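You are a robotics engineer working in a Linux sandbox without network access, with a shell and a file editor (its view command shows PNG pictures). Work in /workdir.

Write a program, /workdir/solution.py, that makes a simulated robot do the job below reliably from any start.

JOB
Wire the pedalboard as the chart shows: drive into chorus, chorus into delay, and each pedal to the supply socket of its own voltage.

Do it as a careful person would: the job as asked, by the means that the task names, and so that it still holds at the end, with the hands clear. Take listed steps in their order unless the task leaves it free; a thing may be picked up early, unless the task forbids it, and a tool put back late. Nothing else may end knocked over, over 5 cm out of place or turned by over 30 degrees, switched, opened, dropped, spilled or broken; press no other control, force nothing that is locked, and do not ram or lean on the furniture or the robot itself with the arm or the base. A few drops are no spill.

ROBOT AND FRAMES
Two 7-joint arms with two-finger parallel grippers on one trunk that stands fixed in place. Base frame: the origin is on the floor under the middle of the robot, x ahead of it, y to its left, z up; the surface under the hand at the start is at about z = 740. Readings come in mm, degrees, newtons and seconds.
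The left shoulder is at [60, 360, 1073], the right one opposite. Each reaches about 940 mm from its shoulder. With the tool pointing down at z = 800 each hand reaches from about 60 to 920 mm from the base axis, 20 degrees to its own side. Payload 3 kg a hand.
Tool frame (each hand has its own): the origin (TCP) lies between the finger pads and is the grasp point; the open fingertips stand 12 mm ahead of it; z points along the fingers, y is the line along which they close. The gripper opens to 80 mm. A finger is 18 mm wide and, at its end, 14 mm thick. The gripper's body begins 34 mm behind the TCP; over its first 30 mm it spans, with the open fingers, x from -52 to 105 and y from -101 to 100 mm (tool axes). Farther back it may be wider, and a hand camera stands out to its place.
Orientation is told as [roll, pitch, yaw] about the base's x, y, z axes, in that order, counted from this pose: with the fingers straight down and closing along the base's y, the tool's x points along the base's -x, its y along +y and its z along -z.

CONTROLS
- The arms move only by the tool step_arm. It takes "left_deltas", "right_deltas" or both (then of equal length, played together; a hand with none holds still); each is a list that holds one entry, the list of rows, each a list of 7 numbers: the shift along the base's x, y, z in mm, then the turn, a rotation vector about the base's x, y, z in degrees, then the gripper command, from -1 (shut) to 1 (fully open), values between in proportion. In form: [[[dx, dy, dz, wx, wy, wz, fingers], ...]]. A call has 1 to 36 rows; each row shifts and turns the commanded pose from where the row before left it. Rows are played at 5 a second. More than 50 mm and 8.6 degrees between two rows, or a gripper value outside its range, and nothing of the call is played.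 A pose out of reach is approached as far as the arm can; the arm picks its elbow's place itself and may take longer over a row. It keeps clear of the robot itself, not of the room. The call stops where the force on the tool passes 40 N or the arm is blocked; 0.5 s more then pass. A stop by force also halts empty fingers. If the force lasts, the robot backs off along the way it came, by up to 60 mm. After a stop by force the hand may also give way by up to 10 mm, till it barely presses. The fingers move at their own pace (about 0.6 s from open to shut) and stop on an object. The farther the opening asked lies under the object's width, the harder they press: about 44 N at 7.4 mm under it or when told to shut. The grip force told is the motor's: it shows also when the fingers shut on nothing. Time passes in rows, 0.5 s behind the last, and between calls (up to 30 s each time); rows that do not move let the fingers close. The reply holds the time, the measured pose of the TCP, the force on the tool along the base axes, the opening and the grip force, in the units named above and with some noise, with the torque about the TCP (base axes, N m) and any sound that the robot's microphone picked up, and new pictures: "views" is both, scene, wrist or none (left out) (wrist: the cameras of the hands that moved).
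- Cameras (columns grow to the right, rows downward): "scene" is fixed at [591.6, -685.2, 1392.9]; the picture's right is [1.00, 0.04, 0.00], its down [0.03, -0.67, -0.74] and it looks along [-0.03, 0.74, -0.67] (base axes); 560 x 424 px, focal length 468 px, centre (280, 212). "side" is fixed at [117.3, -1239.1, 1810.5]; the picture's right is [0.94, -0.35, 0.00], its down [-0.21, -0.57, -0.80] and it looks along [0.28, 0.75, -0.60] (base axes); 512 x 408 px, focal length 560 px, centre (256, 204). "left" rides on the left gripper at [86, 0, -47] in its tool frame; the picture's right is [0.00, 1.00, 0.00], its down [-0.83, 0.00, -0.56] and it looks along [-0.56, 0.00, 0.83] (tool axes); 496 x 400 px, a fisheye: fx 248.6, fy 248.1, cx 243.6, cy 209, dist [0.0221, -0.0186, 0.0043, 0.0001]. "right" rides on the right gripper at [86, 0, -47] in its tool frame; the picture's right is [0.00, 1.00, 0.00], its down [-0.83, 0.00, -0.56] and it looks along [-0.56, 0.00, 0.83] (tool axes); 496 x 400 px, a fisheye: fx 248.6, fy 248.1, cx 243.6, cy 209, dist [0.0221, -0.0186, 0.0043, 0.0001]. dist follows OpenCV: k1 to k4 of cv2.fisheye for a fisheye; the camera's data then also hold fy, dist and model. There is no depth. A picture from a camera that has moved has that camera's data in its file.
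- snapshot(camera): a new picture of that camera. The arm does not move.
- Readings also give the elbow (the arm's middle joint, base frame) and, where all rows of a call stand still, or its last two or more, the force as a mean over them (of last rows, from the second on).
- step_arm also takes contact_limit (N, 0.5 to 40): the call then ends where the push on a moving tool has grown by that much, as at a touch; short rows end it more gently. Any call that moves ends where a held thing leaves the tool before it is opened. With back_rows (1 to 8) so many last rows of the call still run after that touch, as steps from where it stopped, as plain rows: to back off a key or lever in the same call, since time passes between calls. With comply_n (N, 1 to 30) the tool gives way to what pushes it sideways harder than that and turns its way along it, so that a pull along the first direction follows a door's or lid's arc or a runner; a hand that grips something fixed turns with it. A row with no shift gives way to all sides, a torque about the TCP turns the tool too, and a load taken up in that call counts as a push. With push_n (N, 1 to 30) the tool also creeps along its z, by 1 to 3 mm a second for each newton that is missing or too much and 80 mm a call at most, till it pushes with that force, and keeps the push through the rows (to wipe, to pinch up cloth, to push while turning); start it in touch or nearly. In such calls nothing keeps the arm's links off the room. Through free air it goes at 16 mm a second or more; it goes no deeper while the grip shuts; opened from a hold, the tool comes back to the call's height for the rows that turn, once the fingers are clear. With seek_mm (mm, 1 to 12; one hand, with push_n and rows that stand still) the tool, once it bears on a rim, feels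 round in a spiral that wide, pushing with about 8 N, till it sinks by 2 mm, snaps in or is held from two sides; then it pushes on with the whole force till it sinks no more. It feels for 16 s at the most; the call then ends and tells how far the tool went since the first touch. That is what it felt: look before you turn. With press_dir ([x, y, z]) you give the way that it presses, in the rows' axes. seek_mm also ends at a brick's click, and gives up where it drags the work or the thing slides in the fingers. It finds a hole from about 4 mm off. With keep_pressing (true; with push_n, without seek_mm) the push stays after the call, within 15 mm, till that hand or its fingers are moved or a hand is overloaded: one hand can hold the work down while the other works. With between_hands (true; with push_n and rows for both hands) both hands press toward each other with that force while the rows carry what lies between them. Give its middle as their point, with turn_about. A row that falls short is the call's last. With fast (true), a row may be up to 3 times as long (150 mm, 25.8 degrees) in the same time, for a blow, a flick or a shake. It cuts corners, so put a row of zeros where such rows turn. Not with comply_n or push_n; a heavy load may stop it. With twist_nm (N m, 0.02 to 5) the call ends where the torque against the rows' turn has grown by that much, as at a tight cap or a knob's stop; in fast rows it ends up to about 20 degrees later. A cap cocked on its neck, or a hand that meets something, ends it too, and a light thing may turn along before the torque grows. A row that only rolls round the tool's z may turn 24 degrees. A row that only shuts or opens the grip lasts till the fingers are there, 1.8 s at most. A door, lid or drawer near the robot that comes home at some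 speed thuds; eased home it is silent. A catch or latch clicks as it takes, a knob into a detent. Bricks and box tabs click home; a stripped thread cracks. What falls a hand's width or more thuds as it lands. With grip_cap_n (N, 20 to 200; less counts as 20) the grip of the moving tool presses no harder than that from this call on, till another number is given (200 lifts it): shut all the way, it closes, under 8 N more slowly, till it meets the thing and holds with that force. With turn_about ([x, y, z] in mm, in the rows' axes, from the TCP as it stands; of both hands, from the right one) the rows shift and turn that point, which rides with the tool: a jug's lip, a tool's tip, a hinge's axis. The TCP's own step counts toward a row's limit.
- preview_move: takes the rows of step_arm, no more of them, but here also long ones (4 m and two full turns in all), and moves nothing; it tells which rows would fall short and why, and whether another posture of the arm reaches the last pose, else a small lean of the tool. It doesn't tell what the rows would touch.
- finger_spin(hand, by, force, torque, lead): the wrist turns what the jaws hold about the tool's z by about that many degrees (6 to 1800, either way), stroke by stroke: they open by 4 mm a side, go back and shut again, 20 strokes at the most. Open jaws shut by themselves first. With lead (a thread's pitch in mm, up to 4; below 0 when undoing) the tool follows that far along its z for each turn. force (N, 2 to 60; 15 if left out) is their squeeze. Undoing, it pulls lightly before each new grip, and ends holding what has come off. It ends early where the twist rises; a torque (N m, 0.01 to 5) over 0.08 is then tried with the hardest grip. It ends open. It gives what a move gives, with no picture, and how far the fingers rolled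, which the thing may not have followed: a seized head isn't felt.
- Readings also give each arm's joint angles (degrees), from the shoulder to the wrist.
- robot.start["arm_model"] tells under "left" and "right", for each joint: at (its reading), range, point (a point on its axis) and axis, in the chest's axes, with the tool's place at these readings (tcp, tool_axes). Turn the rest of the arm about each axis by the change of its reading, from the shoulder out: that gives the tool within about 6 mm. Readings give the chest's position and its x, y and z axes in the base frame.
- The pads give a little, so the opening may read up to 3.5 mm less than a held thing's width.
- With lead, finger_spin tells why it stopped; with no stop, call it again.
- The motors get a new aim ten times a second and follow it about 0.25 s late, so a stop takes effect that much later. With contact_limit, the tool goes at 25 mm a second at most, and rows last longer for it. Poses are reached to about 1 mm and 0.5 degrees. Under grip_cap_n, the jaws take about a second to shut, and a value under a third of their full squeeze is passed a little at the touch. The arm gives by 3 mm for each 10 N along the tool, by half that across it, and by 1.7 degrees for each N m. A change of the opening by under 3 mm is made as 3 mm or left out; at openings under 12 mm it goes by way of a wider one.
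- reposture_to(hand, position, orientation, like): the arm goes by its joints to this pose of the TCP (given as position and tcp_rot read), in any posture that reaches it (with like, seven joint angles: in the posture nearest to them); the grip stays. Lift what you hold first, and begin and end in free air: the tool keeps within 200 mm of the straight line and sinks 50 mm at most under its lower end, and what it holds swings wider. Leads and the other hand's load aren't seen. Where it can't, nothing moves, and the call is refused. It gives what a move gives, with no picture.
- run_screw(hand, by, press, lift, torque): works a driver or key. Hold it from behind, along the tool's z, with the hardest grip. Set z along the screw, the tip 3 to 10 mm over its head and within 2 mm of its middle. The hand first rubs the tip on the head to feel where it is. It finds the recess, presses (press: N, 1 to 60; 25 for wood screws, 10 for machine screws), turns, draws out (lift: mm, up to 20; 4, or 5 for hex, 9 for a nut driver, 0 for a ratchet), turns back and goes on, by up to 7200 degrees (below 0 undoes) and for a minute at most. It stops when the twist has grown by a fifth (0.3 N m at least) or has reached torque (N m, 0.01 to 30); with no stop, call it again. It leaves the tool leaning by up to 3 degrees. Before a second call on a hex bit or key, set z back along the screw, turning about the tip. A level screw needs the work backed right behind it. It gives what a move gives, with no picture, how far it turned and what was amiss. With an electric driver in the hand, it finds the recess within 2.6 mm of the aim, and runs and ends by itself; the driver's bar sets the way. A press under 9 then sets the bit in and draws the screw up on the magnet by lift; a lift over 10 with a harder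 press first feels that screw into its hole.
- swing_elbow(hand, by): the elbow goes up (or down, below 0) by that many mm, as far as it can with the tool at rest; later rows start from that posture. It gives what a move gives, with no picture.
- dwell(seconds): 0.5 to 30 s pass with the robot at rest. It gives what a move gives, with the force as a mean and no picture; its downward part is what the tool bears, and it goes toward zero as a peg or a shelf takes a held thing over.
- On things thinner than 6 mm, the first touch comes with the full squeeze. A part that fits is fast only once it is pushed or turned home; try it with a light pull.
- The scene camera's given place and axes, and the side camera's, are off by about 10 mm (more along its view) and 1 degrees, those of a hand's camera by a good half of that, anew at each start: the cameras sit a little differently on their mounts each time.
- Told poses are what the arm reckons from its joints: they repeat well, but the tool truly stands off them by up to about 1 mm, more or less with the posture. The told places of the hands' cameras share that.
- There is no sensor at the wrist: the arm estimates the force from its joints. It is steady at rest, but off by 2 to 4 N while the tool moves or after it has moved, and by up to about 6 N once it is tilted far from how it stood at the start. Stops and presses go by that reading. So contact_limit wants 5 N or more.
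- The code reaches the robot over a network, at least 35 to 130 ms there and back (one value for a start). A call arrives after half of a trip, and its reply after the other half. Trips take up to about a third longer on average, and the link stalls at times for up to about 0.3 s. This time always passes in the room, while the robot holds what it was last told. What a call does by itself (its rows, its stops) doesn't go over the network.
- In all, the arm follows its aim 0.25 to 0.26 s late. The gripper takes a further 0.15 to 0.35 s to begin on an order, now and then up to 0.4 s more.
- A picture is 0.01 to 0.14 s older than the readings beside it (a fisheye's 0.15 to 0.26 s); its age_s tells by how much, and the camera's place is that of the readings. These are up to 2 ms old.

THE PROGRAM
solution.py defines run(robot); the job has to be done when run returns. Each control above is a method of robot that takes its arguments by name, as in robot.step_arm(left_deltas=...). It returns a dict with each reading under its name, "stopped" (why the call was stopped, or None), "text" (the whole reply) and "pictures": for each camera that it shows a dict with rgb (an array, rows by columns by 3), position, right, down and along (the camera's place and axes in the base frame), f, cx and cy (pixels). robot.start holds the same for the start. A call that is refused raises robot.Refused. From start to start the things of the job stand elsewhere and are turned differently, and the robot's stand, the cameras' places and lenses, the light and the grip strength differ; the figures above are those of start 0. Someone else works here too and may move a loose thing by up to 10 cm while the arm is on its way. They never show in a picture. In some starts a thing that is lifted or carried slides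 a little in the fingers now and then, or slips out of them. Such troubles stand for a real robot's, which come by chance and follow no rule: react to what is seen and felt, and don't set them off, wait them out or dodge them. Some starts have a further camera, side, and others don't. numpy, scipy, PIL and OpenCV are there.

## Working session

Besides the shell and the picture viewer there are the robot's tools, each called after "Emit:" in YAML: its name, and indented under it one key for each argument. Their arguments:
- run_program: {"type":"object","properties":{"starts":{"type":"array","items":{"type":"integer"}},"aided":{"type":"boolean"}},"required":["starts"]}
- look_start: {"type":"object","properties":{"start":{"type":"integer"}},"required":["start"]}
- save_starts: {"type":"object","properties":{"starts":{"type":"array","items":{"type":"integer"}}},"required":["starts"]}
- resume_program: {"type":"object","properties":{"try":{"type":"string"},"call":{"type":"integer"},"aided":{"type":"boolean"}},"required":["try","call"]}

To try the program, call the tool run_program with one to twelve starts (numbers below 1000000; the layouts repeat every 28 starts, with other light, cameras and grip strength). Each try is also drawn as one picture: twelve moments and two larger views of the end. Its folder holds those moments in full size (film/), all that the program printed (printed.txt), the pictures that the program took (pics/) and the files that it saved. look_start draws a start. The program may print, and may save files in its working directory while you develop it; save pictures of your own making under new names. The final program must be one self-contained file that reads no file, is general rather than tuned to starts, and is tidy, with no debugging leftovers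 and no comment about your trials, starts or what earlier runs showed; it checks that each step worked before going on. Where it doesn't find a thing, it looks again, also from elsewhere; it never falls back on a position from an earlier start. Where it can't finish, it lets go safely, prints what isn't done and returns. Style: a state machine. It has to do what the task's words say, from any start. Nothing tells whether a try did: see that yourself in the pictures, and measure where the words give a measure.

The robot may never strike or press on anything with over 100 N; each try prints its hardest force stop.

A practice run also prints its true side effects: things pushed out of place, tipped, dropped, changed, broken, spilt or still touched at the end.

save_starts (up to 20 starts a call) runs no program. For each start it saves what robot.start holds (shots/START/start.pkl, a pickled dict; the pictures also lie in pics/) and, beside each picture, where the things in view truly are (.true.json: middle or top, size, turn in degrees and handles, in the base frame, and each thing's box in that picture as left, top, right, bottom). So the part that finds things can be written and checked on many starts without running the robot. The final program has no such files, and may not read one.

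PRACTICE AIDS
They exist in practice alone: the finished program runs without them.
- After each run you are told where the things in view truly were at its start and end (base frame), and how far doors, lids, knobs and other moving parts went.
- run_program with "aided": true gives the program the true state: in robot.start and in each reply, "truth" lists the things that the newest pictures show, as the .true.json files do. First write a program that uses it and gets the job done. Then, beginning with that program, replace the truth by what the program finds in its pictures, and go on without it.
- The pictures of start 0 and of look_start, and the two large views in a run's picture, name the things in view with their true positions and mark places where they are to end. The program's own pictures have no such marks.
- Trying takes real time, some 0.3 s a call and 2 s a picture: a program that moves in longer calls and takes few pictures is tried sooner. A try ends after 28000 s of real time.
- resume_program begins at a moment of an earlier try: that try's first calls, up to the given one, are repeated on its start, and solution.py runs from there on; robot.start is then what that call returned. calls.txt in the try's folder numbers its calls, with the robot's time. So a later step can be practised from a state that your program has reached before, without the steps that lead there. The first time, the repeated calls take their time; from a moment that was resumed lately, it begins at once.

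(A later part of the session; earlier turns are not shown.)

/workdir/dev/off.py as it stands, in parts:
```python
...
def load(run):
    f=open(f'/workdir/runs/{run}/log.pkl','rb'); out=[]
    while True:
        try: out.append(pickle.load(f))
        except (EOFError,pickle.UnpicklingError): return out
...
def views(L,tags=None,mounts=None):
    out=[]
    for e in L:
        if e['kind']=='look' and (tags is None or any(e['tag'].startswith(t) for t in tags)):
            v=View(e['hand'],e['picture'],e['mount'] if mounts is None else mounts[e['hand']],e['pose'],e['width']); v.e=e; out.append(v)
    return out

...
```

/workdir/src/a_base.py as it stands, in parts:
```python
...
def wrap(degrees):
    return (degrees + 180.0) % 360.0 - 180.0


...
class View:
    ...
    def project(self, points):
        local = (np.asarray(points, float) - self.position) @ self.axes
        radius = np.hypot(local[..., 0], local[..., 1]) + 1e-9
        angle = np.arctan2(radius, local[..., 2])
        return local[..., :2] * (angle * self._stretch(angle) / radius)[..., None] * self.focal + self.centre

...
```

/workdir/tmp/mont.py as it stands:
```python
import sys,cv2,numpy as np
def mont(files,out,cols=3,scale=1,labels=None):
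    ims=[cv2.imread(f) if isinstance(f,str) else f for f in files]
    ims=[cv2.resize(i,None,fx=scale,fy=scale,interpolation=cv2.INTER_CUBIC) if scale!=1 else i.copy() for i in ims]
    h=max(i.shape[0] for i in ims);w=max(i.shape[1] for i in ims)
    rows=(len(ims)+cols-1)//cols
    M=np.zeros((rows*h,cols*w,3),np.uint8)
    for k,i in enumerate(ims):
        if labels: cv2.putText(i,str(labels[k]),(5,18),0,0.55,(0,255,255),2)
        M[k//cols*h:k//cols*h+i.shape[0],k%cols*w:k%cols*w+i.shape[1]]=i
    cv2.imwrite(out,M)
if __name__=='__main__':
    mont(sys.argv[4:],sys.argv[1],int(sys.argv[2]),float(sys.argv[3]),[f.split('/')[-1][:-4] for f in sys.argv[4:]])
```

```bash
cd /workdir && cat src/b_board.py; cat tmp/l.sh tmp/ed.py tmp/c.py tmp/m.py tmp/g.py dev/off.py
```

```text
# ---------------------------------------------------------------- the board

PEDALS = ("drive", "chorus", "delay")
BOXES = PEDALS + ("supply",)
BOX_HUES = {"drive": (5, 21), "chorus": (88, 128), "delay": (38, 75)}    # as on the chart
BOX_SATURATION = {"drive": 160, "chorus": 60, "delay": 95}
SOCKET_PITCH = 31.0
SOCKET_HEIGHT = 36.5
LABEL_HEIGHT = 15.0


def colour_mask(rgb, box):
    hsv = cv2.cvtColor(rgb, cv2.COLOR_RGB2HSV)
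    low, high = BOX_HUES[box]
    return (hsv[..., 0] >= low) & (hsv[..., 0] <= high) & (hsv[..., 1] >= BOX_SATURATION[box]) & (hsv[..., 2] > 30)


def spot_pedals(views):
    """Rough place of each pedal's middle socket from its colour, or None if a pedal isn't seen."""
    step = 3.0
    grid = plane_grid([400, -600, TABLE_Z + SOCKET_HEIGHT], [step, 0, 0], [0, step, 0], 200, 400)
    places = {}
    for box in PEDALS:
        found = []
        for view in views:
            mask = cv2.morphologyEx(colour_mask(view.resample(grid), box).astype(np.uint8), cv2.MORPH_CLOSE,
                                    np.ones((3, 3), np.uint8))
            count, labels, stats, _ = cv2.connectedComponentsWithStats(mask)
            for label in range(1, count):
                blob = grid[labels == label]
                front = blob[blob[:, 0] < blob[:, 0].min() + 25]
                if 4000 < len(blob) * step ** 2 < 30000 and 70 < np.ptp(front[:, 1]) < 135:
                    place = np.array([blob[:, 0].min() + 10, front[:, 1].mean(), TABLE_Z + SOCKET_HEIGHT])
                    found.append((np.linalg.norm(place - view.position), place))
        if not found:
            return None
        places[box] = min(found, key=by_cost)[1]
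    gaps = [np.linalg.norm(places[a] - places[b]) for a, b in itertools.combinations(PEDALS, 2)]
    return places if 80 < min(gaps) and max(gaps) < 330 else None


def ring_kernel(inner, outer, step):
    reach = int(7.0 / step)
    radius = np.hypot(*np.mgrid[-reach:reach + 1, -reach:reach + 1]) * step
    kernel = np.clip((radius - inner) / step + 0.5, 0, 1) * np.clip((outer - radius) / step + 0.5, 0, 1)
    return (kernel / kernel.sum()).astype(np.float32)


def find_holes(view, middle, along):
    """Dark round holes near the upright plane through `middle` along `along`: (pixel, point, box, strength) each."""
    step, margin = 0.5, 17
    nearest = middle + along * ((view.position - middle) @ along)
    grid = plane_grid(nearest - 220 * along - 36 * UP, step * UP, step * along, 144, 880)
    rgb = view.resample(grid)
    value = rgb.max(axis=2).astype(np.float32)
    core, smooth = (cv2.GaussianBlur(value, (0, 0), sigma / step) for sigma in (1.2, 0.9))
    sectors = np.array([np.roll(smooth, np.round(4.7 / step * unit(a)[:2]).astype(int), (0, 1))
                        for a in range(0, 360, 45)])
    darkest, brightest = sectors.min(axis=0), sectors.max(axis=0)
    strength = (darkest - core) / (darkest + 8) - 0.25 * (brightest - darkest) / (brightest + 8)
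    edge_kernel, around = ring_kernel(3.2, 4.2, step) - ring_kernel(-1, 2.4, step), ring_kernel(5.0, 7.0, step)
    holes = []
    for row, column in peaks(strength[margin:-margin, margin:-margin], 8, 0.07)[:40] + margin:
        near = rgb[row - 14:row + 15, column - 14:column + 15]
        shares = {box: (colour_mask(near, box) * around).sum() for box in PEDALS}
        box = max(PEDALS, key=shares.get)
        if shares[box] < 0.6:
            box = "supply"
            if (np.ptp(near, axis=2) * around).sum() > 0.45 * (darkest[row, column] + 8):
                continue
        edge = cv2.matchTemplate(value[row - 17:row + 18, column - 17:column + 18], edge_kernel, cv2.TM_CCORR)
        weight = np.maximum(edge - 0.8 * edge.max(), 0) + 1e-6
        point = (grid[row - 3:row + 4, column - 3:column + 4] * weight[..., None]).sum(axis=(0, 1)) / weight.sum()
        holes.append((view.project(point), point, box, float(strength[row, column])))
    return holes


def find_socket_rows(holes, along):
    """For each box the best row of three evenly spaced holes, ordered against `along`, that is from left to right."""
    rows = {}
    for box in BOXES:
        own = sorted((hole for hole in holes if hole[2] == box), key=lambda hole: -hole[1] @ along)[:30]
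        best = 0.0
        for trio in itertools.combinations(own, 3):
            a, b, c = (hole[1] for hole in trio)
            strength = min(hole[3] for hole in trio) + 0.3 * sum(hole[3] for hole in trio)
            if (abs(np.linalg.norm(a - c) - 2 * SOCKET_PITCH) < 14 and np.linalg.norm(a + c - 2 * b) < 3.5
                    and abs(a[2] - c[2]) < 7 and strength > best):
                best, rows[box] = strength, trio
    return rows


def locate_row(view, trio):
    """Where the middle hole of a level row is, judged by how wide the row looks."""
    a, b, c = view.rays([hole[0] for hole in trio])
    width = np.linalg.norm(a / a[2] - c / c[2])
    return view.position - b / b[2] * 2 * SOCKET_PITCH / width


class Board:
    """The row of boxes. Its frame: `inward` points into the sockets, `along` to the left along the faces."""

    def __init__(self, origin, yaw, offsets):
        self.origin, self.yaw, self.offsets = np.array(origin, float), float(yaw), dict(offsets)
        self.inward, self.along = unit(yaw), unit(yaw + 90)

    def socket(self, box, index):
        """The mouth of a socket; index 0 is the box's left one."""
        return self.origin + self.along * self.left((box, index))

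    def place(self, out, left, z):
        """The point `out` in front of the faces and `left` of the origin."""
        point = self.origin - out * self.inward + left * self.along
        return np.array([point[0], point[1], z])

    def coordinates(self, points):
        offset = np.asarray(points, float)[..., :2] - self.origin[:2]
        return -offset @ self.inward[:2], offset @ self.along[:2]

    def left(self, socket):
        return self.offsets[socket[0]] + (1 - socket[1]) * SOCKET_PITCH

    def span(self):
        """From where to where along the board the boxes stand."""
        ends = [self.offsets[box] + side * (54.0 if box == "supply" else 47.0) for box in BOXES for side in (-1, 1)]
        return min(ends), max(ends)

    def middle(self):
        return float(np.mean(self.span()))

    def solids(self, seated):
        """The plate, the boxes, their knobs and the plugs in the sockets `seated`, as ranges of out, left and z."""
        low, high = self.span()
        plugs = [((0, 38), (left - 7, left + 7), (self.origin[2] - 7, self.origin[2] + 6))
                 for left in map(self.left, seated)]
        return plugs + [((-135, 2.5), (low - 11, high + 11), (TABLE_Z + 11, TABLE_Z + 25)),
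                        ((-120, 0), (low, high), (TABLE_Z + 25, TABLE_Z + 64)),
                        ((-120, -24), (low, high), (TABLE_Z + 25, TABLE_Z + 77))]


def adjust(sightings, board, mounts):
    """Fits the board and both camera mounts to sightings (view, box, index, pixel).

    Returns the board, the mounts and each sighting's error in pixels.
    """
    by_view = {}
    for number, (view, *_) in enumerate(sightings):
        by_view.setdefault(id(view), (view, []))[1].append(number)
    pixels = np.array([sighting[3] for sighting in sightings])
    which = np.array([BOXES.index(sighting[1]) for sighting in sightings])
    within = np.array([(1 - sighting[2]) * SOCKET_PITCH for sighting in sightings])
    first_offsets = np.array([board.offsets[box] for box in BOXES])

    def unpack(x):
        origin = board.origin + x[12] * board.inward + x[13] * UP
        return Board(origin, x[14], zip(BOXES, x[15:])), {"left": x[:6], "right": x[6:12]}

    def errors(x):
        trial, trial_mounts = unpack(x)
        points = trial.origin + (x[15:][which] + within)[:, None] * trial.along
        found = np.empty_like(pixels)
        for view, numbers in by_view.values():
            view.set_mount(trial_mounts[view.hand])
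            found[numbers] = view.project(points[numbers])
        return found - pixels

    def residuals(x):
        return np.concatenate([errors(x).ravel(), x[:12] / np.tile([12, 12, 20, 1.5, 1.5, 1.5], 2),
                               (x[15:] - first_offsets) / 500])

    x = np.concatenate([mounts["left"], mounts["right"], [0, 0, board.yaw], first_offsets])
    x = least_squares(residuals, x, loss="soft_l1", f_scale=3.0, max_nfev=25).x
    x = least_squares(residuals, x, loss="cauchy", f_scale=1.0, max_nfev=25).x
    return *unpack(x), np.linalg.norm(errors(x), axis=1)



def label_picture(views, board, box, index):
    """The white print over a socket, seen straight on, from the view that faces it best."""
    middle = board.socket(box, index) + LABEL_HEIGHT * UP

    def clearness(view):
        offset = middle - view.position
        column, row = view.project(middle)
        in_sight = 40 < column < view.rgb.shape[1] - 40 and 40 < row < view.centre[1] + 60
        return in_sight * (offset @ board.inward) / np.linalg.norm(offset) ** 2

    step = 0.33
    grid = plane_grid(middle + 15.5 * board.along + 8.5 * UP, -step * UP, -step * board.along, 52, 94)
    ink = max(views, key=clearness).resample(grid).min(axis=2).astype(np.float32)
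    paper, white = np.percentile(ink, [35, 97]).tolist()
    return cv2.GaussianBlur(np.clip((ink - paper) / (white - paper + 1), 0, 1), (0, 0), 1.0)


def read_wiring(views, board):
    """The links that the chart asks for, as (kind of lead, socket, socket), with the sockets told by their labels."""
    labels = {(box, index): label_picture(views, board, box, index) for box in BOXES for index in range(3)}

    def likeness(a, b):
        return max(cv2.matchTemplate(labels[p], labels[q][5:-5, 4:-4], cv2.TM_CCOEFF_NORMED).max()
                   for p, q in ((a, b), (b, a)))

    def breadth(socket):
        return int(labels[socket][8:-8, 10:-10].max(axis=0).sum())

    inputs = {box: min((0, 2), key=lambda index: breadth((box, index))) for box in PEDALS}    # IN is shorter than OUT
    fits = np.array([[likeness((box, 1), ("supply", index)) for index in range(3)] for box in PEDALS])
    totals = sorted((fits[range(3), order].sum(), order) for order in itertools.permutations(range(3)))
    LOG.labels = (labels, fits, [breadth((box, k)) for box in PEDALS for k in (0, 2)])  #DEV
    if totals[-1][0] - totals[-2][0] < 0.06:
        raise Trouble("the voltages on the labels can't be told apart")
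    return ([(PATCH, (a, 2 - inputs[a]), (b, inputs[b])) for a, b in zip(PEDALS, PEDALS[1:])]
            + [(POWER, (box, 1), ("supply", index)) for box, index in zip(PEDALS, totals[-1][1])])
#!/bin/bash
# run from to
awk -v a=${2:-0} -v b=${3:-9999} '$1>=a && $1<=b' /workdir/runs/$1/log.txt | cut -c1-4,15- | grep -v "${4:-grip short=0.0\|snap=True\| held }" | sed 's/survey link=//; s/plugs=//; s/costs=()//; s/hand=//; s/plug=//; s/found=//; s/\.0\b//g; s/  */ /g; s/TROUBLE what=/!! /' | cut -c1-150
def sub(f,a,b,n=1):
    f='/workdir/src/'+f
    s=open(f).read(); assert s.count(a)>=1,(f,a); assert n!=1 or s.count(a)==1,(f,a,s.count(a)); open(f,'w').write(s.replace(a,b))
def between(f,a,b,new):
    f='/workdir/src/'+f
    s=open(f).read(); assert s.count(a)==1,(f,a,s.count(a)); i=s.index(a); j=s.index(b,i) if b else len(s); open(f,'w').write(s[:i]+new+s[j:])
exec(open('/workdir/dev/off.py').read())
ims=[];lab=[]
for a in sys.argv[1:]:
    run,call=a.split(':'); L=load(run); board,_=getboard(L)
    i=[k for k,e in enumerate(L) if e['kind']=='note' and e['name']=='close' and e['call']<=int(call)][-1]; e=L[i]
    seated=[n for n in note(L,'survey') if n['call']<e['call']][-1]['seated']
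    v=views(L[i-1:i])[0]; kind=PATCH if e['plug'][0]=='patch' else POWER; c=e['plug'][1]
    T=Map([v],board,seated,c-75,c+75,0.5,kind.diameter/2)
    P=find_plugs(T,kind,1.2,0.65); print(a,e['call'],[LOG.P(p) for p in P])
    ims+=[draw(T,P),draw(T,[],layer=T.black+.5*T.red+.25*(1-T.seen))]; lab+=[a[4:],'']
mont(ims,'tmp/o.png',4 if len(ims)<9 else 6,labels=lab)
exec(open('/workdir/dev/off.py').read())
ims=[];lab=[]
for a in sys.argv[1:]:
    if ':' in a: run,a=a.split(':'); L=load(run)
    call=[n['call'] for n in note(L,'survey') if n['call']<=int(a)][-1]
    board,V,n=survey_at(L,call)
    kind=PATCH if n['link'][0]=='patch' else POWER
    corners = np.array([board.place(out, board.middle() + left, 0)[:2] for out in (-60, 480) for left in (-425, 425)])
    T=Map(V,board,n['seated'],corners.min(0),corners.max(0),1.0,5.0)
    P=[p for p in find_plugs(T,kind) if p.score>0.75]
    ims.append(cv2.resize(draw(T,P),None,fx=.7,fy=.7,interpolation=cv2.INTER_AREA)); lab.append(run[4:]+':'+str(call))
mont(ims,'tmp/o.png',min(3,len(ims)),labels=lab)
exec(open('dev/off.py').read())
ims=[];lab=[]
for run in sys.argv[1:]:
    L=load(run); b,_=getboard(L); V=views(L,['check'])
    for k in range(0,len(V),2):
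        corners = np.array([b.place(out, b.middle() + left, 0)[:2] for out in (-10, 90) for left in (-260, 260)])
        T=Map(V[k:k+2], b, (), corners.min(axis=0), corners.max(axis=0), 0.5, b.origin[2] - TABLE_Z)
        ims+=[draw(T,[])[:,60:-60],draw(T,[],layer=T.black+.5*T.red)[:,60:-60]]; lab+=[run+':%d'%V[k].e['call'],'']
mont(ims,'tmp/o.png',2,labels=lab)
import pickle,sys,glob,os
sys.path.insert(0,'/workdir/tmp')
from mont import mont
exec(''.join(open(f).read() for f in sorted(glob.glob('/workdir/src/[a-z]_*.py'))))
def load(run):
    f=open(f'/workdir/runs/{run}/log.pkl','rb'); out=[]
    while True:
        try: out.append(pickle.load(f))
        except (EOFError,pickle.UnpicklingError): return out
def note(L,name): return [e for e in L if e['kind']=='note' and e['name']==name]
def getboard(L,name='board'):
    n=note(L,name)[0]; b=n['board']; return Board(b['origin'],b['yaw'],b['offsets']), n.get('mounts')
def views(L,tags=None,mounts=None):
    out=[]
    for e in L:
        if e['kind']=='look' and (tags is None or any(e['tag'].startswith(t) for t in tags)):
            v=View(e['hand'],e['picture'],e['mount'] if mounts is None else mounts[e['hand']],e['pose'],e['width']); v.e=e; out.append(v)
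    return out

def draw(table,plugs,scale=1,layer=None):
    im=table.rgb[...,::-1].copy() if layer is None else cv2.cvtColor((np.clip(layer,0,1)*255).astype(np.uint8),cv2.COLOR_GRAY2BGR)
    if scale!=1: im=cv2.resize(im,None,fx=scale,fy=scale)
    im=np.ascontiguousarray(im[::-1,::-1]); H,W=im.shape[:2]
    px=lambda p:np.round(np.array([W-1,H-1])-((np.asarray(p)[...,:2]-table.low)/table.step*scale)[...,::-1]).astype(np.int32)
    cols=[(255,0,0),(0,200,0),(0,200,255),(255,0,255),(255,255,0),(0,128,255)]
    for k,p in enumerate(plugs):
        c=cols[k%6]; k_=p.kind
        cv2.polylines(im,[px(placed(np.array([[-13.5,-1],[13.5,-1],[k_.nose,0],[13.5,1],[-13.5,1]])*[1,k_.diameter/2+1],p.centre,p.heading))],True,c,1)
        cv2.putText(im,'%d:%.2f'%(k,p.score),tuple(map(int,px(p.centre)+[-20,-12])),0,0.4,c,1)
        if getattr(p,'cable',None) is not None: cv2.polylines(im,[px(p.cable)],False,c,1)
    return im

np.set_printoptions(suppress=True,precision=1,linewidth=200)

def survey_at(L,call):
    """views of the survey that ended at this call, note, table"""
    board,mounts=getboard(L)
    i=[k for k,e in enumerate(L) if e['kind']=='note' and e['name']=='survey' and e['call']==call][0]
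    n=L[i]; j=i
    while L[j-1]['tag']=='survey' and not (L[j-1]['kind']=='note' and L[j-1]['name']=='survey'): j-=1
    V=views(L[j:i])
    return board,V,n
```

```bash
cd /workdir && python3 tmp/c.py 018_start10:170 018_start9:196 018_start24:274; ls runs | tail -30; nproc
```

```text
018_start10:170 170 ['371,-73@98:0.74', '372,-70@-92:0.74']
018_start9:196 196 ['636,-130@-58:0.70', '705,-155@-62:0.68', '631,-123@121:0.66']
018_start24:274 274 ['323,58@179:1.00', '329,58@-4:0.81']
008_start4
009_start0
010_start0
011_start0
012_start0
013_start0
014_start0
015_start0
016_start1
016_start2
017_start0
017_start14
017_start2
017_start21
017_start4
017_start7
018_start10
018_start11
018_start14
018_start16
018_start2
018_start24
018_start3
018_start4
018_start5
018_start7
018_start8
018_start9
019_start7
020_start11
2
```

View /workdir/tmp/o.png

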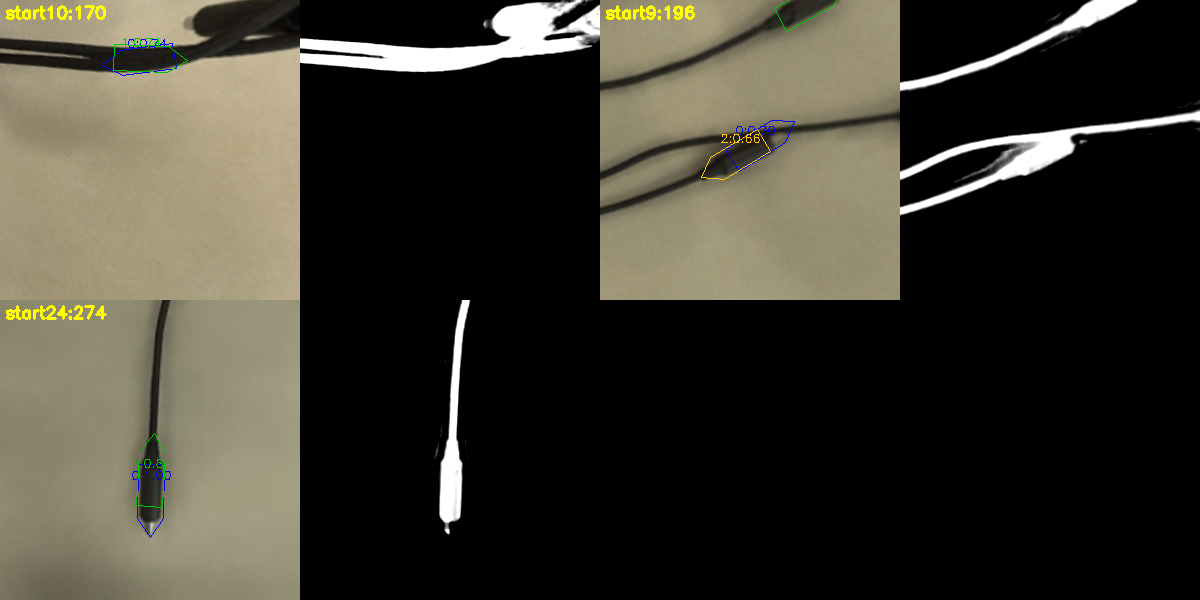

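```bash
cd /workdir && tmp/l.sh 018_start10 130 260; echo; tmp/l.sh 018_start9 170 260
```

```text
146 power n=17 (547,-266@-83:0.98 483,221@100:0.94 606,-336@-73:0.99 464,133@111:0.93 583,199@86:0.98 508,-285@-101:0.96) exp=[432.5 10.3]
148 PLAN left 508,-285@-101:0.96 g=(-2.5 0 -10) yaw=-100.7 to=(drive 1) cost=5.4
150 close (506,-285@-101:0.99)
166 power n=16 (326,-74@-109:0.81) costs=(64.9 77.3 80.6) exp=[ 319.8 -109.4]
168 PLAN left 326,-74@-109:0.81 g=(-2.5 0 -10) yaw=-108.5 to=(supply 0) cost=32.2
170 close ()
170 !! the plug isn't where it was seen
176 power n=16 () costs=(68.3 75.4 82.5) exp=[ 319.8 -109.4]
183 repost left a=(5.9 0.8 -12.2 134.2 -2.5 70 -4.9) b=(6 0.7 -12.2 134.2 -2.5 70.1 -4.8)
183 power n=15 (354,-25@-111:0.87) costs=(29.2 38 45.2) exp=[ 319.8 -109.4]
185 PLAN left 354,-25@-111:0.87 g=(-2.5 0 -10) yaw=-110.8 to=(supply 0) cost=20.6
187 close ()
187 !! the plug isn't where it was seen
194 power n=17 (326,-74@-110:0.81) costs=(66.3 78 80.7) exp=[ 319.8 -109.4]
196 PLAN left 326,-74@-110:0.81 g=(-2.5 0 -10) yaw=-110.2 to=(supply 0) cost=45.2
198 close ()
198 !! the plug isn't where it was seen
205 power n=15 (326,-74@-109:0.80) costs=(65.2 78.3 79.3) exp=[ 319.8 -109.4]
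211 power n=14 () costs=(21.1 27.4 42.1) exp=[ 319.8 -109.4]
217 power n=15 (360,-66@-73:0.80) costs=(27.4 39.2 48.4) exp=[ 319.8 -109.4]
219 PLAN left 360,-66@-73:0.80 g=(-2.5 12 -10) yaw=-61.2 to=(supply 0) cost=35.9
221 close ()
221 !! the plug isn't where it was seen
227 power n=15 (327,-72@-110:0.81) costs=(67.1 78.6 82.9) exp=[ 319.8 -109.4]
233 power n=15 () costs=(23.4 30.2 45.4) exp=[ 319.8 -109.4]
240 repost right a=(28.9 24.5 -11.5 105.1 7.4 55.8 13.6) b=(29 24.5 -11.5 105.1 7.4 55.8 13.7)
240 power n=15 (360,-65@-73:0.82) costs=(22.9 35.4 45) exp=[ 319.8 -109.4]
242 PLAN left 360,-65@-73:0.82 g=(-2.5 12 -10) yaw=-60.9 to=(supply 0) cost=52.5
244 close ()
244 !! the plug isn't where it was seen
251 power n=16 () costs=(63.7 70.9 79.1) exp=[ 319.8 -109.4]
257 power n=12 () costs=(31 36.3 44.8) exp=[ 319.8 -109.4]

173 power n=11 () costs=(-35.6 -29.3 6.5) exp=[ 576. -127.9]
175 PLAN left 765,251@-0:1.00 g=(-2.5 0 0) yaw=-0 to=(drive 1) cost=3.4
180 HEARD tag=unplug what=pop
192 power n=12 (634,-128@-60:0.70) costs=(-16.5 2.1 7.4) exp=[ 576. -127.9]
194 PLAN right 634,-128@-60:0.70 g=(-2.5 -12 0) yaw=-71.6 to=(supply 0) cost=10.2
196 close ()
196 !! the plug isn't where it was seen
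202 power n=12 (631,-124@-64:0.71) costs=(-22.1 -2.2 3.4) exp=[ 576. -127.9]
204 PLAN right 631,-124@-64:0.71 g=(-2.5 -12 0) yaw=-76.1 to=(supply 0) cost=31.3
206 close ()
206 !! the plug isn't where it was seen
212 power n=12 (634,-127@-59:0.71) costs=(-15.8 4.6 9.3) exp=[ 576. -127.9]
214 PLAN right 634,-127@-59:0.71 g=(-2.5 -12 0) yaw=-71.5 to=(supply 0) cost=45.9
216 close ()
216 !! the plug isn't where it was seen
222 power n=13 (632,-123@-63:0.71) costs=(-14.9 4.3 10.2) exp=[ 576. -127.9]
228 power n=12 (632,-123@-63:0.71) costs=(-24.6 -5.2 0.7) exp=[ 576. -127.9]
234 power n=12 (637,-122@-94:0.77) costs=(-22.1 1.5 6.6) exp=[ 576. -127.9]
236 PLAN left 765,251@-0:1.00 g=(-2.5 0 0) yaw=-0 to=(drive 1) cost=9.8
241 HEARD tag=unplug what=pop
253 power n=9 (526,-63@-69:0.80) costs=(-24.2 3.1 8.7) exp=[ 576. -127.9]
255 PLAN right 526,-63@-69:0.80 g=(-2.5 12 0) yaw=-57 to=(supply 0) cost=9.1
257 close (526,-64@-68:0.95 524,-58@114:0.76)
```

```bash
cd /workdir && python3 tmp/m.py 018_start10:166 183 018_start9:173; tmp/l.sh 018_start10 257 320
```

```text
257 power n=12 () costs=(31 36.3 44.8) exp=[ 319.8 -109.4]
263 power n=12 () costs=(39 43.8 47.6) exp=[ 319.8 -109.4]
265 PLAN left 664,200@0:1.00 g=(-2.5 0 0) yaw=0.1 to=(drive 1) cost=2.6
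270 HEARD tag=unplug what=pop
282 power n=15 () costs=(26.3 33.8 41.8) exp=[ 319.8 -109.4]
288 power n=15 () costs=(33 36.5 43) exp=[ 319.8 -109.4]
294 power n=15 () costs=(33.2 38.1 43.1) exp=[ 319.8 -109.4]
296 PLAN left 664,200@0:1.00 g=(-2.5 0 0) yaw=0.1 to=(drive 1) cost=8.1
301 HEARD tag=unplug what=pop
313 power n=20 (488,-80@-29:0.95) costs=(11 27.5 33.7) exp=[ 476.2 -179.1]
315 PLAN right 488,-80@-29:0.95 g=(-2.5 0 0) yaw=-29.3 to=(supply 0) cost=2.1
317 close (488,-80@-28:0.94 483,-77@153:0.76)
```

View /workdir/tmp/o.png

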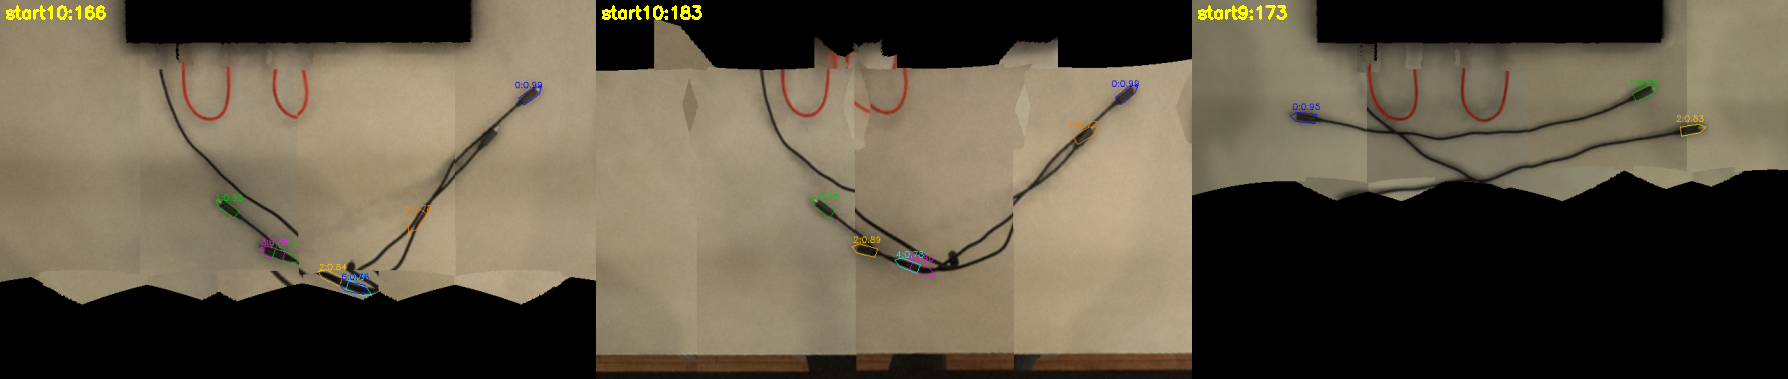

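```bash
cd /workdir && cat > tmp/r.py <<'E'
# raw crops around a table point: RUN from to x y
exec(open('/workdir/dev/off.py').read())
run,a,b,x,y=sys.argv[1],*map(int,sys.argv[2:6]); R=int(sys.argv[6]) if len(sys.argv)>6 else 60
ims=[];lab=[]
for v in views(load(run)):
    if a<=v.e['call']<=b:
        c,r=v.project([x,y,750]).astype(int)
        if R<c<496-R and R<r<400-R: ims.append(cv2.resize(v.rgb[r-R:r+R,c-R:c+R,::-1],(300,300),interpolation=cv2.INTER_CUBIC)); lab.append(str(v.e['call']))
mont(ims[:12],'tmp/o.png',min(6,len(ims)),labels=lab)
E
python3 tmp/r.py 018_start10 166 200 365 -70 50; python3 - <<'E'
exec(open('/workdir/dev/off.py').read())
L=load('018_start10')
for e in L:
    if e['kind']=='move' and 148<=e['call']<=160: print(e['call'],e['tag'],{h:np.array(p) for h,p in e['paths'].items()},e['reading']['left_contact_force'])
E
```

```text
149 approach {'left': array([[ 508. , -282.3,  890. ,    0. ,  -10. , -100.7],
       [ 508. , -282.3,  840. ,    0. ,  -10. , -100.7]])} [-0.4, -0.6, -1.2]
151 grip {'left': array([[ 506.6, -282.1,  835. ,    0. ,  -10. , -101.2]])} [-0.1, -0.3, -0.2]
152 grip {'left': array([[ 506.6, -282.1,  768.4,    0. ,  -10. , -101.2]])} [-0.6, -0.9, -0.7]
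153 grip {'left': array([[ 506.6, -282.1,  754.4,    0. ,  -10. , -101.2]])} [-1.0, -0.1, 1.3]
154 grip {'left': array([], dtype=float64)} [-0.5, -1.1, 1.1]
155 carry {'left': array([[ 506.6, -282.1,  822. ,    0. ,  -10. , -101.2],
       [ 363.9,  -32.7, 1260. ,    0. ,  -10. ,   35. ]])} [0.2, 0.2, -2.4]
156 carry {'left': array([[ 402.3,   34.1, 1149.7,    0. ,  -10. ,   43.2],
       [ 442. ,   99.9, 1047.5,    0. ,  -10. ,   52.3],
       [ 496.7,  153.7,  955.1,    0. ,  -10. ,   35.2],
       [ 565.2,  188.3,  876.1,    0. ,  -10. ,   17.7],
       [ 640.9,  200.3,  822. ,    0. ,  -10. ,    0.1]])} [-0.8, 0.0, -1.2]
157 insert {'left': array([[646. , 200.3, 822. ,   0. , -10. ,   0.1],
       [646. , 200.3, 784.7,   0. , -10. ,   0.1]])} [0.0, -1.0, 0.3]
158 insert {'left': array([], dtype=float64)} [-1.5, 0.0, -0.2]
159 release {'left': array([], dtype=float64)} [-0.8, 0.2, -0.4]
160 release {'left': array([[659.3, 199.7, 840. ,  -0.6,  -8.3,  -0.1]])} [0.0, -0.6, -1.5]
```

View /workdir/tmp/o.png

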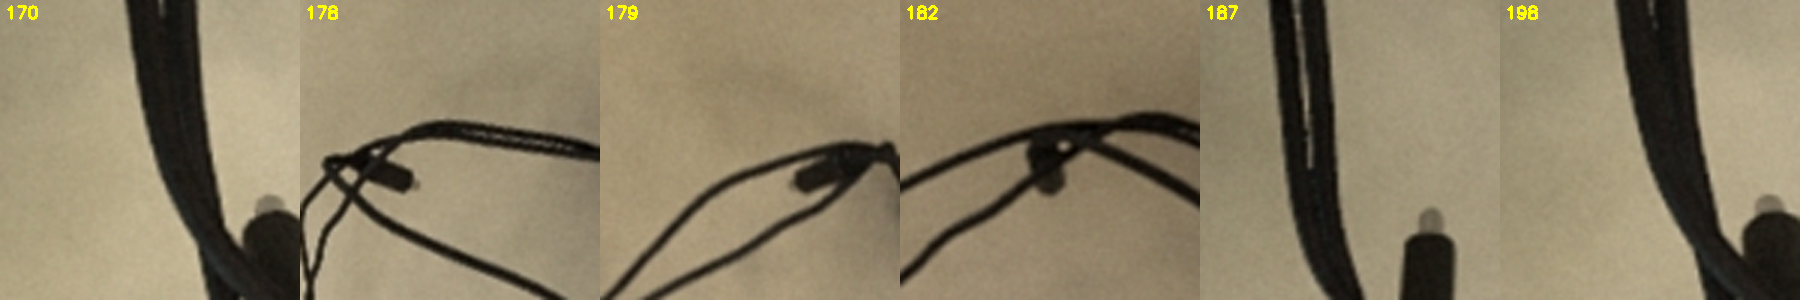

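```bash
cd /workdir && ls -t dev | head; ls -t tmp | head -20; cat $(ls -t dev/*.py | head -1); sed -n 150,158p runs/018_start10/calls.txt | cut -c1-150
```

```text
off.py
e8.py
e7.py
e6.py
e5.py
x.py
layouts.py
e4.py
lib0.py
e3.py
o.png
r.py
held.pkl
g.py
t14.py
m.py
l.sh
t13.py
ed.py
h1.py
a7.py
c.py
a5.py
a6.py
a4.py
a3.py
a2.py
a1.py
t12.py
a.png
import pickle,sys,glob,os
sys.path.insert(0,'/workdir/tmp')
from mont import mont
exec(''.join(open(f).read() for f in sorted(glob.glob('/workdir/src/[a-z]_*.py'))))
def load(run):
    f=open(f'/workdir/runs/{run}/log.pkl','rb'); out=[]
    while True:
        try: out.append(pickle.load(f))
        except (EOFError,pickle.UnpicklingError): return out
def note(L,name): return [e for e in L if e['kind']=='note' and e['name']==name]
def getboard(L,name='board'):
    n=note(L,name)[0]; b=n['board']; return Board(b['origin'],b['yaw'],b['offsets']), n.get('mounts')
def views(L,tags=None,mounts=None):
    out=[]
    for e in L:
        if e['kind']=='look' and (tags is None or any(e['tag'].startswith(t) for t in tags)):
            v=View(e['hand'],e['picture'],e['mount'] if mounts is None else mounts[e['hand']],e['pose'],e['width']); v.e=e; out.append(v)
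    return out

def draw(table,plugs,scale=1,layer=None):
    im=table.rgb[...,::-1].copy() if layer is None else cv2.cvtColor((np.clip(layer,0,1)*255).astype(np.uint8),cv2.COLOR_GRAY2BGR)
    if scale!=1: im=cv2.resize(im,None,fx=scale,fy=scale)
    im=np.ascontiguousarray(im[::-1,::-1]); H,W=im.shape[:2]
    px=lambda p:np.round(np.array([W-1,H-1])-((np.asarray(p)[...,:2]-table.low)/table.step*scale)[...,::-1]).astype(np.int32)
    cols=[(255,0,0),(0,200,0),(0,200,255),(255,0,255),(255,255,0),(0,128,255)]
    for k,p in enumerate(plugs):
        c=cols[k%6]; k_=p.kind
        cv2.polylines(im,[px(placed(np.array([[-13.5,-1],[13.5,-1],[k_.nose,0],[13.5,1],[-13.5,1]])*[1,k_.diameter/2+1],p.centre,p.heading))],True,c,1)
        cv2.putText(im,'%d:%.2f'%(k,p.score),tuple(map(int,px(p.centre)+[-20,-12])),0,0.4,c,1)
        if getattr(p,'cable',None) is not None: cv2.polylines(im,[px(p.cable)],False,c,1)
    return im

np.set_printoptions(suppress=True,precision=1,linewidth=200)

def survey_at(L,call):
    """views of the survey that ended at this call, note, table"""
    board,mounts=getboard(L)
    i=[k for k,e in enumerate(L) if e['kind']=='note' and e['name']=='survey' and e['call']==call][0]
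    n=L[i]; j=i
    while L[j-1]['tag']=='survey' and not (L[j-1]['kind']=='note' and L[j-1]['name']=='survey'): j-=1
    V=views(L[j:i])
    return board,V,n
150 245.8 s snapshot
151 247.4 s step_arm
152 248.7 s step_arm
153 251.1 s step_arm
154 253.2 s step_arm
155 258.6 s step_arm
156 264.5 s step_arm
157 266.2 s step_arm
158 270.3 s step_arm
```

```bash
cd /workdir && cat tmp/t14.py; python3 tmp/t14.py | head -60; cat tmp/a7.py
```

```text
exec(open('dev/off.py').read())
class R: start=pickle.load(open('/workdir/shots/0/start.pkl','rb'))
rig=Rig(R); print(rig.wrist_range, rig.shoulder)
class T:
    covered=bulky=None
    def sample(s,l,p): return np.zeros(np.shape(p)[:-1])
off=dict(drive=188.5,chorus=70.5,delay=-47.5,supply=-181.5)
for fx in (680,730,780):
  for mid in (-88,-38,12,62,112):
    b=Board([fx,mid,776.5],0,off); s=f'{fx} {mid:4d} '
    for link in [(PATCH,('drive',2),('chorus',0)),(PATCH,('chorus',2),('delay',0))]+[(POWER,(p,1),('supply',k)) for p in PEDALS for k in (0,2)]:
        pl=Planner(rig,b,T(),link,set(),[]); s+=' |'
        for h in HANDS:
            s+=' %2.0f'%min(99,min(pl.laying(h,so,pi)[0]+abs(pi)/7 for so in link[1:] for pi in (0,-10)))
    print(s)
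{'left': [np.float64(-209.0), np.float64(119.0)], 'right': [np.float64(-119.0), np.float64(209.0)]} {'left': array([  60.2,  360. , 1073.2]), 'right': array([  60.2, -360. , 1073.2])}
680  -88  |  0  0 |  1  0 |  3  0 |  3  0 | 28  0 | 28  0 | 99  0 | 99  0
680  -38  |  0  2 |  0  0 |  2  3 |  2  3 |  6  0 | 25  0 |  6  0 | 99  0
680   12  |  0 27 |  0  0 |  1 25 |  3 25 |  1  0 |  3  0 |  1  0 | 99  0
680   62  |  0 31 |  0  1 |  0 25 |  3 25 |  0  1 |  2  1 |  0  0 |  3  0
680  112  |  0 99 |  0  5 |  0 25 |  0 25 |  0  6 |  0  6 |  0  0 |  0  0
730  -88  |  1  4 | 27  0 |  4  4 |  4  4 | 99  0 | 99  0 | 99  0 | 99  0
730  -38  |  0 28 |  4  1 |  4 25 |  4 25 | 26  1 | 26  1 | 99  0 | 99  0
730   12  |  0 99 |  1  3 |  3 25 |  3 25 |  6  2 |  6  2 | 99  0 | 99  0
730   62  |  0 99 |  0  6 |  3 25 |  3 25 |  3  6 |  4  6 |  3  0 | 99  0
730  112  |  0 99 |  0 31 |  1 26 |  4 25 |  1 26 |  3 25 |  3  2 |  5  1
780  -88  |  5 31 | 99  3 | 25 25 | 25 25 | 99  1 | 99  1 | 99  0 | 99  0
780  -38  |  3 99 | 30  6 |  5 25 |  5 25 | 99  4 | 99  4 | 99  0 | 99  0
780   12  |  1 99 |  7 29 | 25 25 | 25 25 | 25 25 | 25 25 | 99  1 | 99  1
780   62  |  0 99 |  3 99 |  3 25 |  3 25 |  5 25 |  5 25 | 99  3 | 99  3
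780  112  |  0 99 |  1 99 |  5 99 |  4 25 |  5 99 | 25 25 |  9 99 | 99 25
exec(open('/workdir/dev/off.py').read())
S=pickle.load(open('tmp/held.pkl','rb'))
if len(S)<15:
  for run in sorted(glob.glob('runs/017*')):
    for v in views(load(run[5:]),['insert']):
        tr=min([t for t in v.e['truth'] if t['name']=='patch plug'],key=lambda t:np.linalg.norm(np.array(t['centre'])-v.tcp))
        t=math.radians(tr['tilt']-90); ax=np.array([math.cos(t),0,math.sin(t)])
        S.append((v.e,(np.array(tr['centre'])-9.75*ax-v.tcp)@v.tool,tr['tilt']-90+v.e['pose'][4]))
  pickle.dump(S,open('tmp/held.pkl','wb'))
E=[];ims=[]
for k,(e,m,t) in enumerate(S):
    v=views([e])[0]; r=held_patch_plug(v); E.append([*(r[0]-m),r[1]-t,t,LOG.fit] if r else [np.nan]*6)
    if not abs(E[-1][3])<2.5:
        c=np.round(v.project(v.tcp+v.tool@[0,0,6])).astype(int); o=c-[45,55]
        ims.append(cv2.resize(v.rgb[o[1]:o[1]+110,o[0]:o[0]+90,::-1],None,fx=3,fy=3,interpolation=cv2.INTER_CUBIC)); print(k,e['call'],np.array(E[-1]),m)
print(np.array(E).T[[0,2,3,5]]); mont(ims,'tmp/o.png',6)
```

```bash
cd /workdir && grep -h "seek\|push" runs/018_start*/log.txt | grep -v "snap=True" | cut -c1-110; echo; python3 - <<'E'
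exec(open('/workdir/dev/off.py').read())
D={}
for run in ['018_start8','018_start2','018_start16']:
  for e in load(run):
    if e['kind']=='move' and not e['options'] and e['tag'] in('find_board','survey') :
        for h,p in e['paths'].items():
            if len(p) and e['call']<70: D.setdefault(e['tag'],[]).append(np.r_[np.array(e['reading'][h+'_position'])-p[-1][:3],wrap(np.array(e['reading'][h+'_tcp_rot'])-p[-1][3:])])
    if e['kind']=='move' and not e['options'] and e['call']<62 and e['tag'] not in('find_board','survey'):
        for h,p in e['paths'].items():
            if len(p): print(run,e['call'],e['tag'],np.r_[np.array(e['reading'][h+'_position'])-p[-1][:3],wrap(np.array(e['reading'][h+'_tcp_rot'])-p[-1][3:])])
for k,v in D.items(): print(k,np.abs(v).mean(0),np.abs(v).max(0))
E
python3 tmp/a7.py | tail -32
```

```text
114  181  422 seek off=[-13.3  -0.3  -1.   -0.8   0.8   0.1] snap=False w=12.5
240  431  810 seek off=[-3.5  0.3 -1.5 -0.8  2.3 -1.6] snap=False w=9.4
242  433  815 push off=[-3.   0.4 -1.5 -0.9  2.3 -1.6] snap=False w=9.4
245  448  843 seek off=[-3.2  0.4 -1.1 -0.8  2.2 -1.3] snap=False w=9.4
247  451  848 push off=[-0.3  0.2 -1.3 -0.9  2.3 -1.3] snap=False w=9.4
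 72  108  297 seek off=[-15.5   1.4   0.7   0.7   0.8  -1.4] snap=False w=12.6
155  266  529 seek off=[-13.2  -0.2  -0.3  -1.3   0.5   0.8] snap=False w=12.6
157  269  536 push off=[ 4.   0.3 -4.6 -1.5  1.1  0.5] snap=False w=12.6
403  747 1276 seek off=[-2.3 -1.   3.5 -0.8  1.8  0.8] snap=False w=9.6
 85  149  360 seek off=[-3.4  0.8 -2.6  0.4  1.7  0.3] snap=False w=12.9
133  222  428 seek off=[-1.6 -0.5 -2.3 -0.8  1.  -0.3] snap=False w=12.7
135  225  431 push off=[ 7.  -0.6 -2.5 -0.8  1.1 -0.3] snap=False w=12.7
141  235  489 seek off=[-8.5 -0.7  0.2  0.3  0.6  0.4] snap=False w=12.5

018_start8 40 rake [ 0.2  0.2 -0.2  0.   0.2 -0. ]
018_start8 41 rake [ 0.6  0.2  0.5  0.   0.2 -0. ]
018_start8 44 rake [-0.7  1.1 -0.2  0.   0.2 -0. ]
018_start8 53 approach [ 0.5  0.2 -0.3  0.2  0.  -0.2]
018_start8 55 grip [ 0.7  0.5 -0.3  0.1  0.   0.1]
018_start8 56 grip [ 0.8  0.3 -0.7  0.2  0.   0.1]
018_start8 59 carry [ 0.6  0.5 -0.6  0.  -0.2 -0.1]
018_start8 60 carry [ 0.6  0.6 -0.4  0.   0.2  0.2]
018_start2 40 approach [-0.7 -0.9  0.2  0.2 -0.1 -0.2]
018_start2 42 grip [-0.7 -1.  -0.2  0.1 -0.1 -0. ]
018_start2 43 grip [-0.5 -1.   0.1  0.2 -0.2 -0. ]
018_start2 46 carry [-1.  -1.5  1.2  0.2 -0.2 -0.3]
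018_start2 47 carry [-0.  -1.7  1.3  0.2  0.   0.2]
018_start2 49 set_down [-0.6 -2.   0.7  0.   0.1 -0.2]
018_start2 50 set_down [-0.5 -1.1  0.7  0.   0.1 -0.2]
018_start2 53 set_down [-0.8 -1.   0.9  0.   0.1 -0.2]
018_start16 41 approach [ 0.1  0.5  0.   0.   0.1 -0.3]
018_start16 43 grip [ 0.1 -0.   0.1  0.1  0.1  0. ]
018_start16 44 grip [ 0.4 -0.4  0.3  0.1  0.1  0. ]
018_start16 47 carry [ 0.5  0.6  0.3  0.1 -0.2  0. ]
018_start16 48 carry [ 1.   0.8  1.1  0.3 -0.1 -0.2]
018_start16 50 insert [ 0.9  0.5  0.7  0.   0.1 -0.2]
018_start16 53 release [ 0.8  0.2 -0.4  0.   0.   0. ]
find_board [0.5 0.3 0.3 0.1 0.1 0.1] [1.4 0.9 0.8 0.4 0.3 0.3]
survey [0.6 0.7 0.5 0.1 0.1 0.1] [1.6 1.7 1.3 0.2 0.3 0.2]
12 504 [ -7.4   0.2   5.4   8.1 -10.1 -24.2] [-4.7 -0.2 10.9]
13 510 [ -1.5  -0.5   1.    3.8  -7.3 -29.5] [-3.2  0.5 10.3]
17 153 [ -1.8   0.6   1.3   3.   -0.1 -23.3] [-4.5 -0.6  9. ]
22 109 [  0.3  -0.7   2.6 -18.3 -10.  -28.1] [-1.4  0.7  7.7]
23 131 [ -0.9  -0.1   0.4  -2.6   0.2 -29.6] [-0.7  0.1  5.9]
27 90 [  0.9   0.2  -0.3  -3.3  -0.1 -28.9] [-2.3 -0.2  5.6]
37 112 [ -2.5   0.2   1.7   4.9   0.1 -31.8] [-3.7 -0.2  9.4]
43 61 [ -2.3  -0.    0.8   3.7   3.2 -28.2] [-3.8  0.   7.2]
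51 48 [  0.9  -0.7   1.9 -18.2 -10.  -26.8] [1.5 0.7 8.2]
52 70 [ -1.3   0.3   1.1   3.6  -6.2 -22.7] [-3.9 -0.3  4.2]
54 133 [ -2.3   0.2   0.7  -2.5  -9.8 -26.6] [-2.8 -0.2 10.8]
55 153 [ -7.1  -0.7   3.2   7.8  -0.8 -26.7] [-5.7  0.7  8.9]
56 159 [ -4.2  -0.1   2.    6.8   7.2 -26.2] [-4.8  0.1  8.9]
57 181 [  0.2  -0.2   2.4 -16.8 -10.  -31.7] [-0.6  0.2  7.4]
60 104 [ -9.5   0.5   3.    7.1   1.1 -24.5] [-9.4 -0.5  5.3]
64 83 [ -3.8   0.3   2.3   4.7   2.  -20. ] [-7.9 -0.3  6.2]
70 173 [ -3.7  -0.8   5.3 -16.1 -10.1 -25.7] [-4.2  0.8  8.8]
88 130 [ -0.6   0.6  -0.5  -3.2 -10.9 -16.9] [-0.5 -0.6  7.3]
[[  0.8  -0.7  -0.3  -0.    0.9   2.2  -1.1   1.1   0.2   0.3   0.8   0.4  -7.4  -1.5  -0.2  -2.2   0.4  -1.8   0.1   0.8   0.8   1.2   0.3  -0.9   0.5  -0.3  -0.2   0.9   1.5  -0.6  -1.   -1.8
   -1.3 -10.5   0.1   1.3   2.2  -2.5   0.8   0.4  -0.4  -0.9   0.5  -2.3   0.8   0.2  -0.4   0.9  -2.7  -1.2  -0.2   0.9  -1.3   1.7  -2.3  -7.1  -4.2   0.2   0.   -3.8  -9.5  -2.3  -5.6  -0.5
   -3.8  -0.1  -0.4  -1.   -1.1  -1.3  -3.7  -2.9   1.6   0.6  -6.4  -5.3   0.9  -0.2  -0.5  -0.8  -1.   -0.   -2.   -1.   -1.9   1.    1.8   0.1  -0.6]
 [ -1.1  -0.1  -0.5  -0.3  -1.3  -1.6   0.1  -1.3  -0.5  -1.   -1.4  -0.7   5.4   1.   -1.3   0.3  -1.2   1.3  -0.4  -1.   -0.8  -0.5   2.6   0.4  -0.9  -0.7  -0.3  -0.3  -0.6   0.   -0.1   0.1
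   -0.3   3.5  -2.1  -0.8  -0.7   1.7   0.2  -1.2  -0.6  -0.5  -0.6   0.8  -1.4  -0.1   0.3  -1.2   0.3   0.6  -0.4   1.9   1.1  -1.2   0.7   3.2   2.    2.4  -0.8  -0.1   3.    0.    1.7  -0.6
    2.3   0.1  -0.4  -0.3  -0.3  -0.5   5.3   0.9  -2.2  -1.1   2.3   1.9  -1.8  -1.4  -1.1  -1.1  -0.2  -2.4  -0.6  -1.   -0.7  -1.4  -1.4  -0.1  -0.5]
 [  0.1   1.1  -0.3  -0.6  -0.8   0.3   0.3   0.1   0.4  -1.1  -0.9  -0.2   8.1   3.8   0.5   1.3   0.6   3.   -0.1   0.1   0.6   0.5 -18.3  -2.6  -1.    0.5   0.6  -3.3  -0.9   0.5   0.3   0.
   -1.4  -1.8   0.4   1.1  -1.    4.9  -0.6   0.8   2.2   0.6  -2.1   3.7   0.1   1.7  -1.4   0.8   2.2   0.6   0.6 -18.2   3.6  -0.4  -2.5   7.8   6.8 -16.8   0.5  -0.1   7.1   1.5   0.8  -0.7
    4.7   1.1  -0.9   0.9   0.3   0.6 -16.1  -0.2  -0.6  -0.8   2.2   1.6  -0.9   0.3   0.9   0.9   0.5  -0.3   2.4   0.7  -1.4  -0.7  -0.6  -0.4  -3.2]
 [-25.6 -30.4 -29.3 -27.6 -22.9 -26.2 -28.  -28.4 -26.9 -26.6 -27.7 -26.6 -24.2 -29.5 -13.8 -27.5 -24.9 -23.3 -27.5 -36.4 -23.1 -27.5 -28.1 -29.6 -32.3 -28.3 -35.3 -28.9 -32.6 -24.7 -26.8 -22.3
  -24.  -14.7 -34.8 -26.2 -36.7 -31.8 -38.8 -20.1 -26.4 -25.2 -21.2 -28.2 -34.8 -28.6 -25.5 -22.6 -29.6 -37.4 -31.4 -26.8 -22.7 -26.6 -26.6 -26.7 -26.2 -31.7 -31.7 -22.8 -24.5 -27.1 -27.6 -17.4
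  -20.  -25.9 -31.  -24.2 -22.6 -21.5 -25.7 -25.2 -27.8 -28.  -25.5 -31.5 -29.3 -22.7 -35.9 -36.3 -39.1 -22.3 -29.3 -30.9 -22.  -15.7 -26.8 -22.7 -16.9]]
```

```bash
cd /workdir && cat > tmp/a8.py <<'E'
exec(open('/workdir/dev/off.py').read())
import re
S=[]
for run in sorted(glob.glob('runs/01[78]*')+glob.glob('runs/02[1-9]*')+glob.glob('runs/03*')):
    if not os.path.exists(run+'/log.txt'): continue
    G={}
    for l in open(run+'/log.txt'):
        if ' held ' in l:
            n=[float(x) for x in re.findall(r'-?\d+\.?\d*',l.split('guess=')[1].split('measured')[0])]
            G[int(l.split()[0])]=(np.array(n[:3]),n[3])
    L=load(run[5:]); last=None
    for e in L:
        if e['kind']=='move' and e['tag'] in('grip','unplug'): last=e['tag']
        if e['kind']=='look' and e['tag']=='insert' and e['truth'] and e['call'] in G:
            v=views([e])[0]
            tr=min([t for t in e['truth'] if t['name']=='patch plug'],key=lambda t:np.linalg.norm(np.array(t['centre'])-v.tcp))
            t=math.radians(tr['tilt']-90); ax=np.array([math.cos(t),0,math.sin(t)])
            S.append((e,(np.array(tr['centre'])-9.75*ax-v.tcp)@v.tool,tr['tilt']-90+e['pose'][4],G[e['call']],last,run[5:])); last='again'
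pickle.dump(S,open('tmp/held2.pkl','wb'))
for e,m,t,g,last,run in S:
    if last=='grip': print('%5.1f %5.1f %5.1f |'%(m[0]-g[0][0],m[2]-g[0][2],t-g[1]),end='')
print(len(S))
E
python3 tmp/a8.py | fold -w 190
```

```text
Traceback (most recent call last):
  File "/workdir/tmp/a8.py", line 9, in <module>
    n=[float(x) for x in re.findall(r'-?\d+\.?\d*',l.split('guess=')[1].split('measured')[0])]
                                                   ~~~~~~~~~~~~~~~~~^^^
IndexError: list index out of range
```

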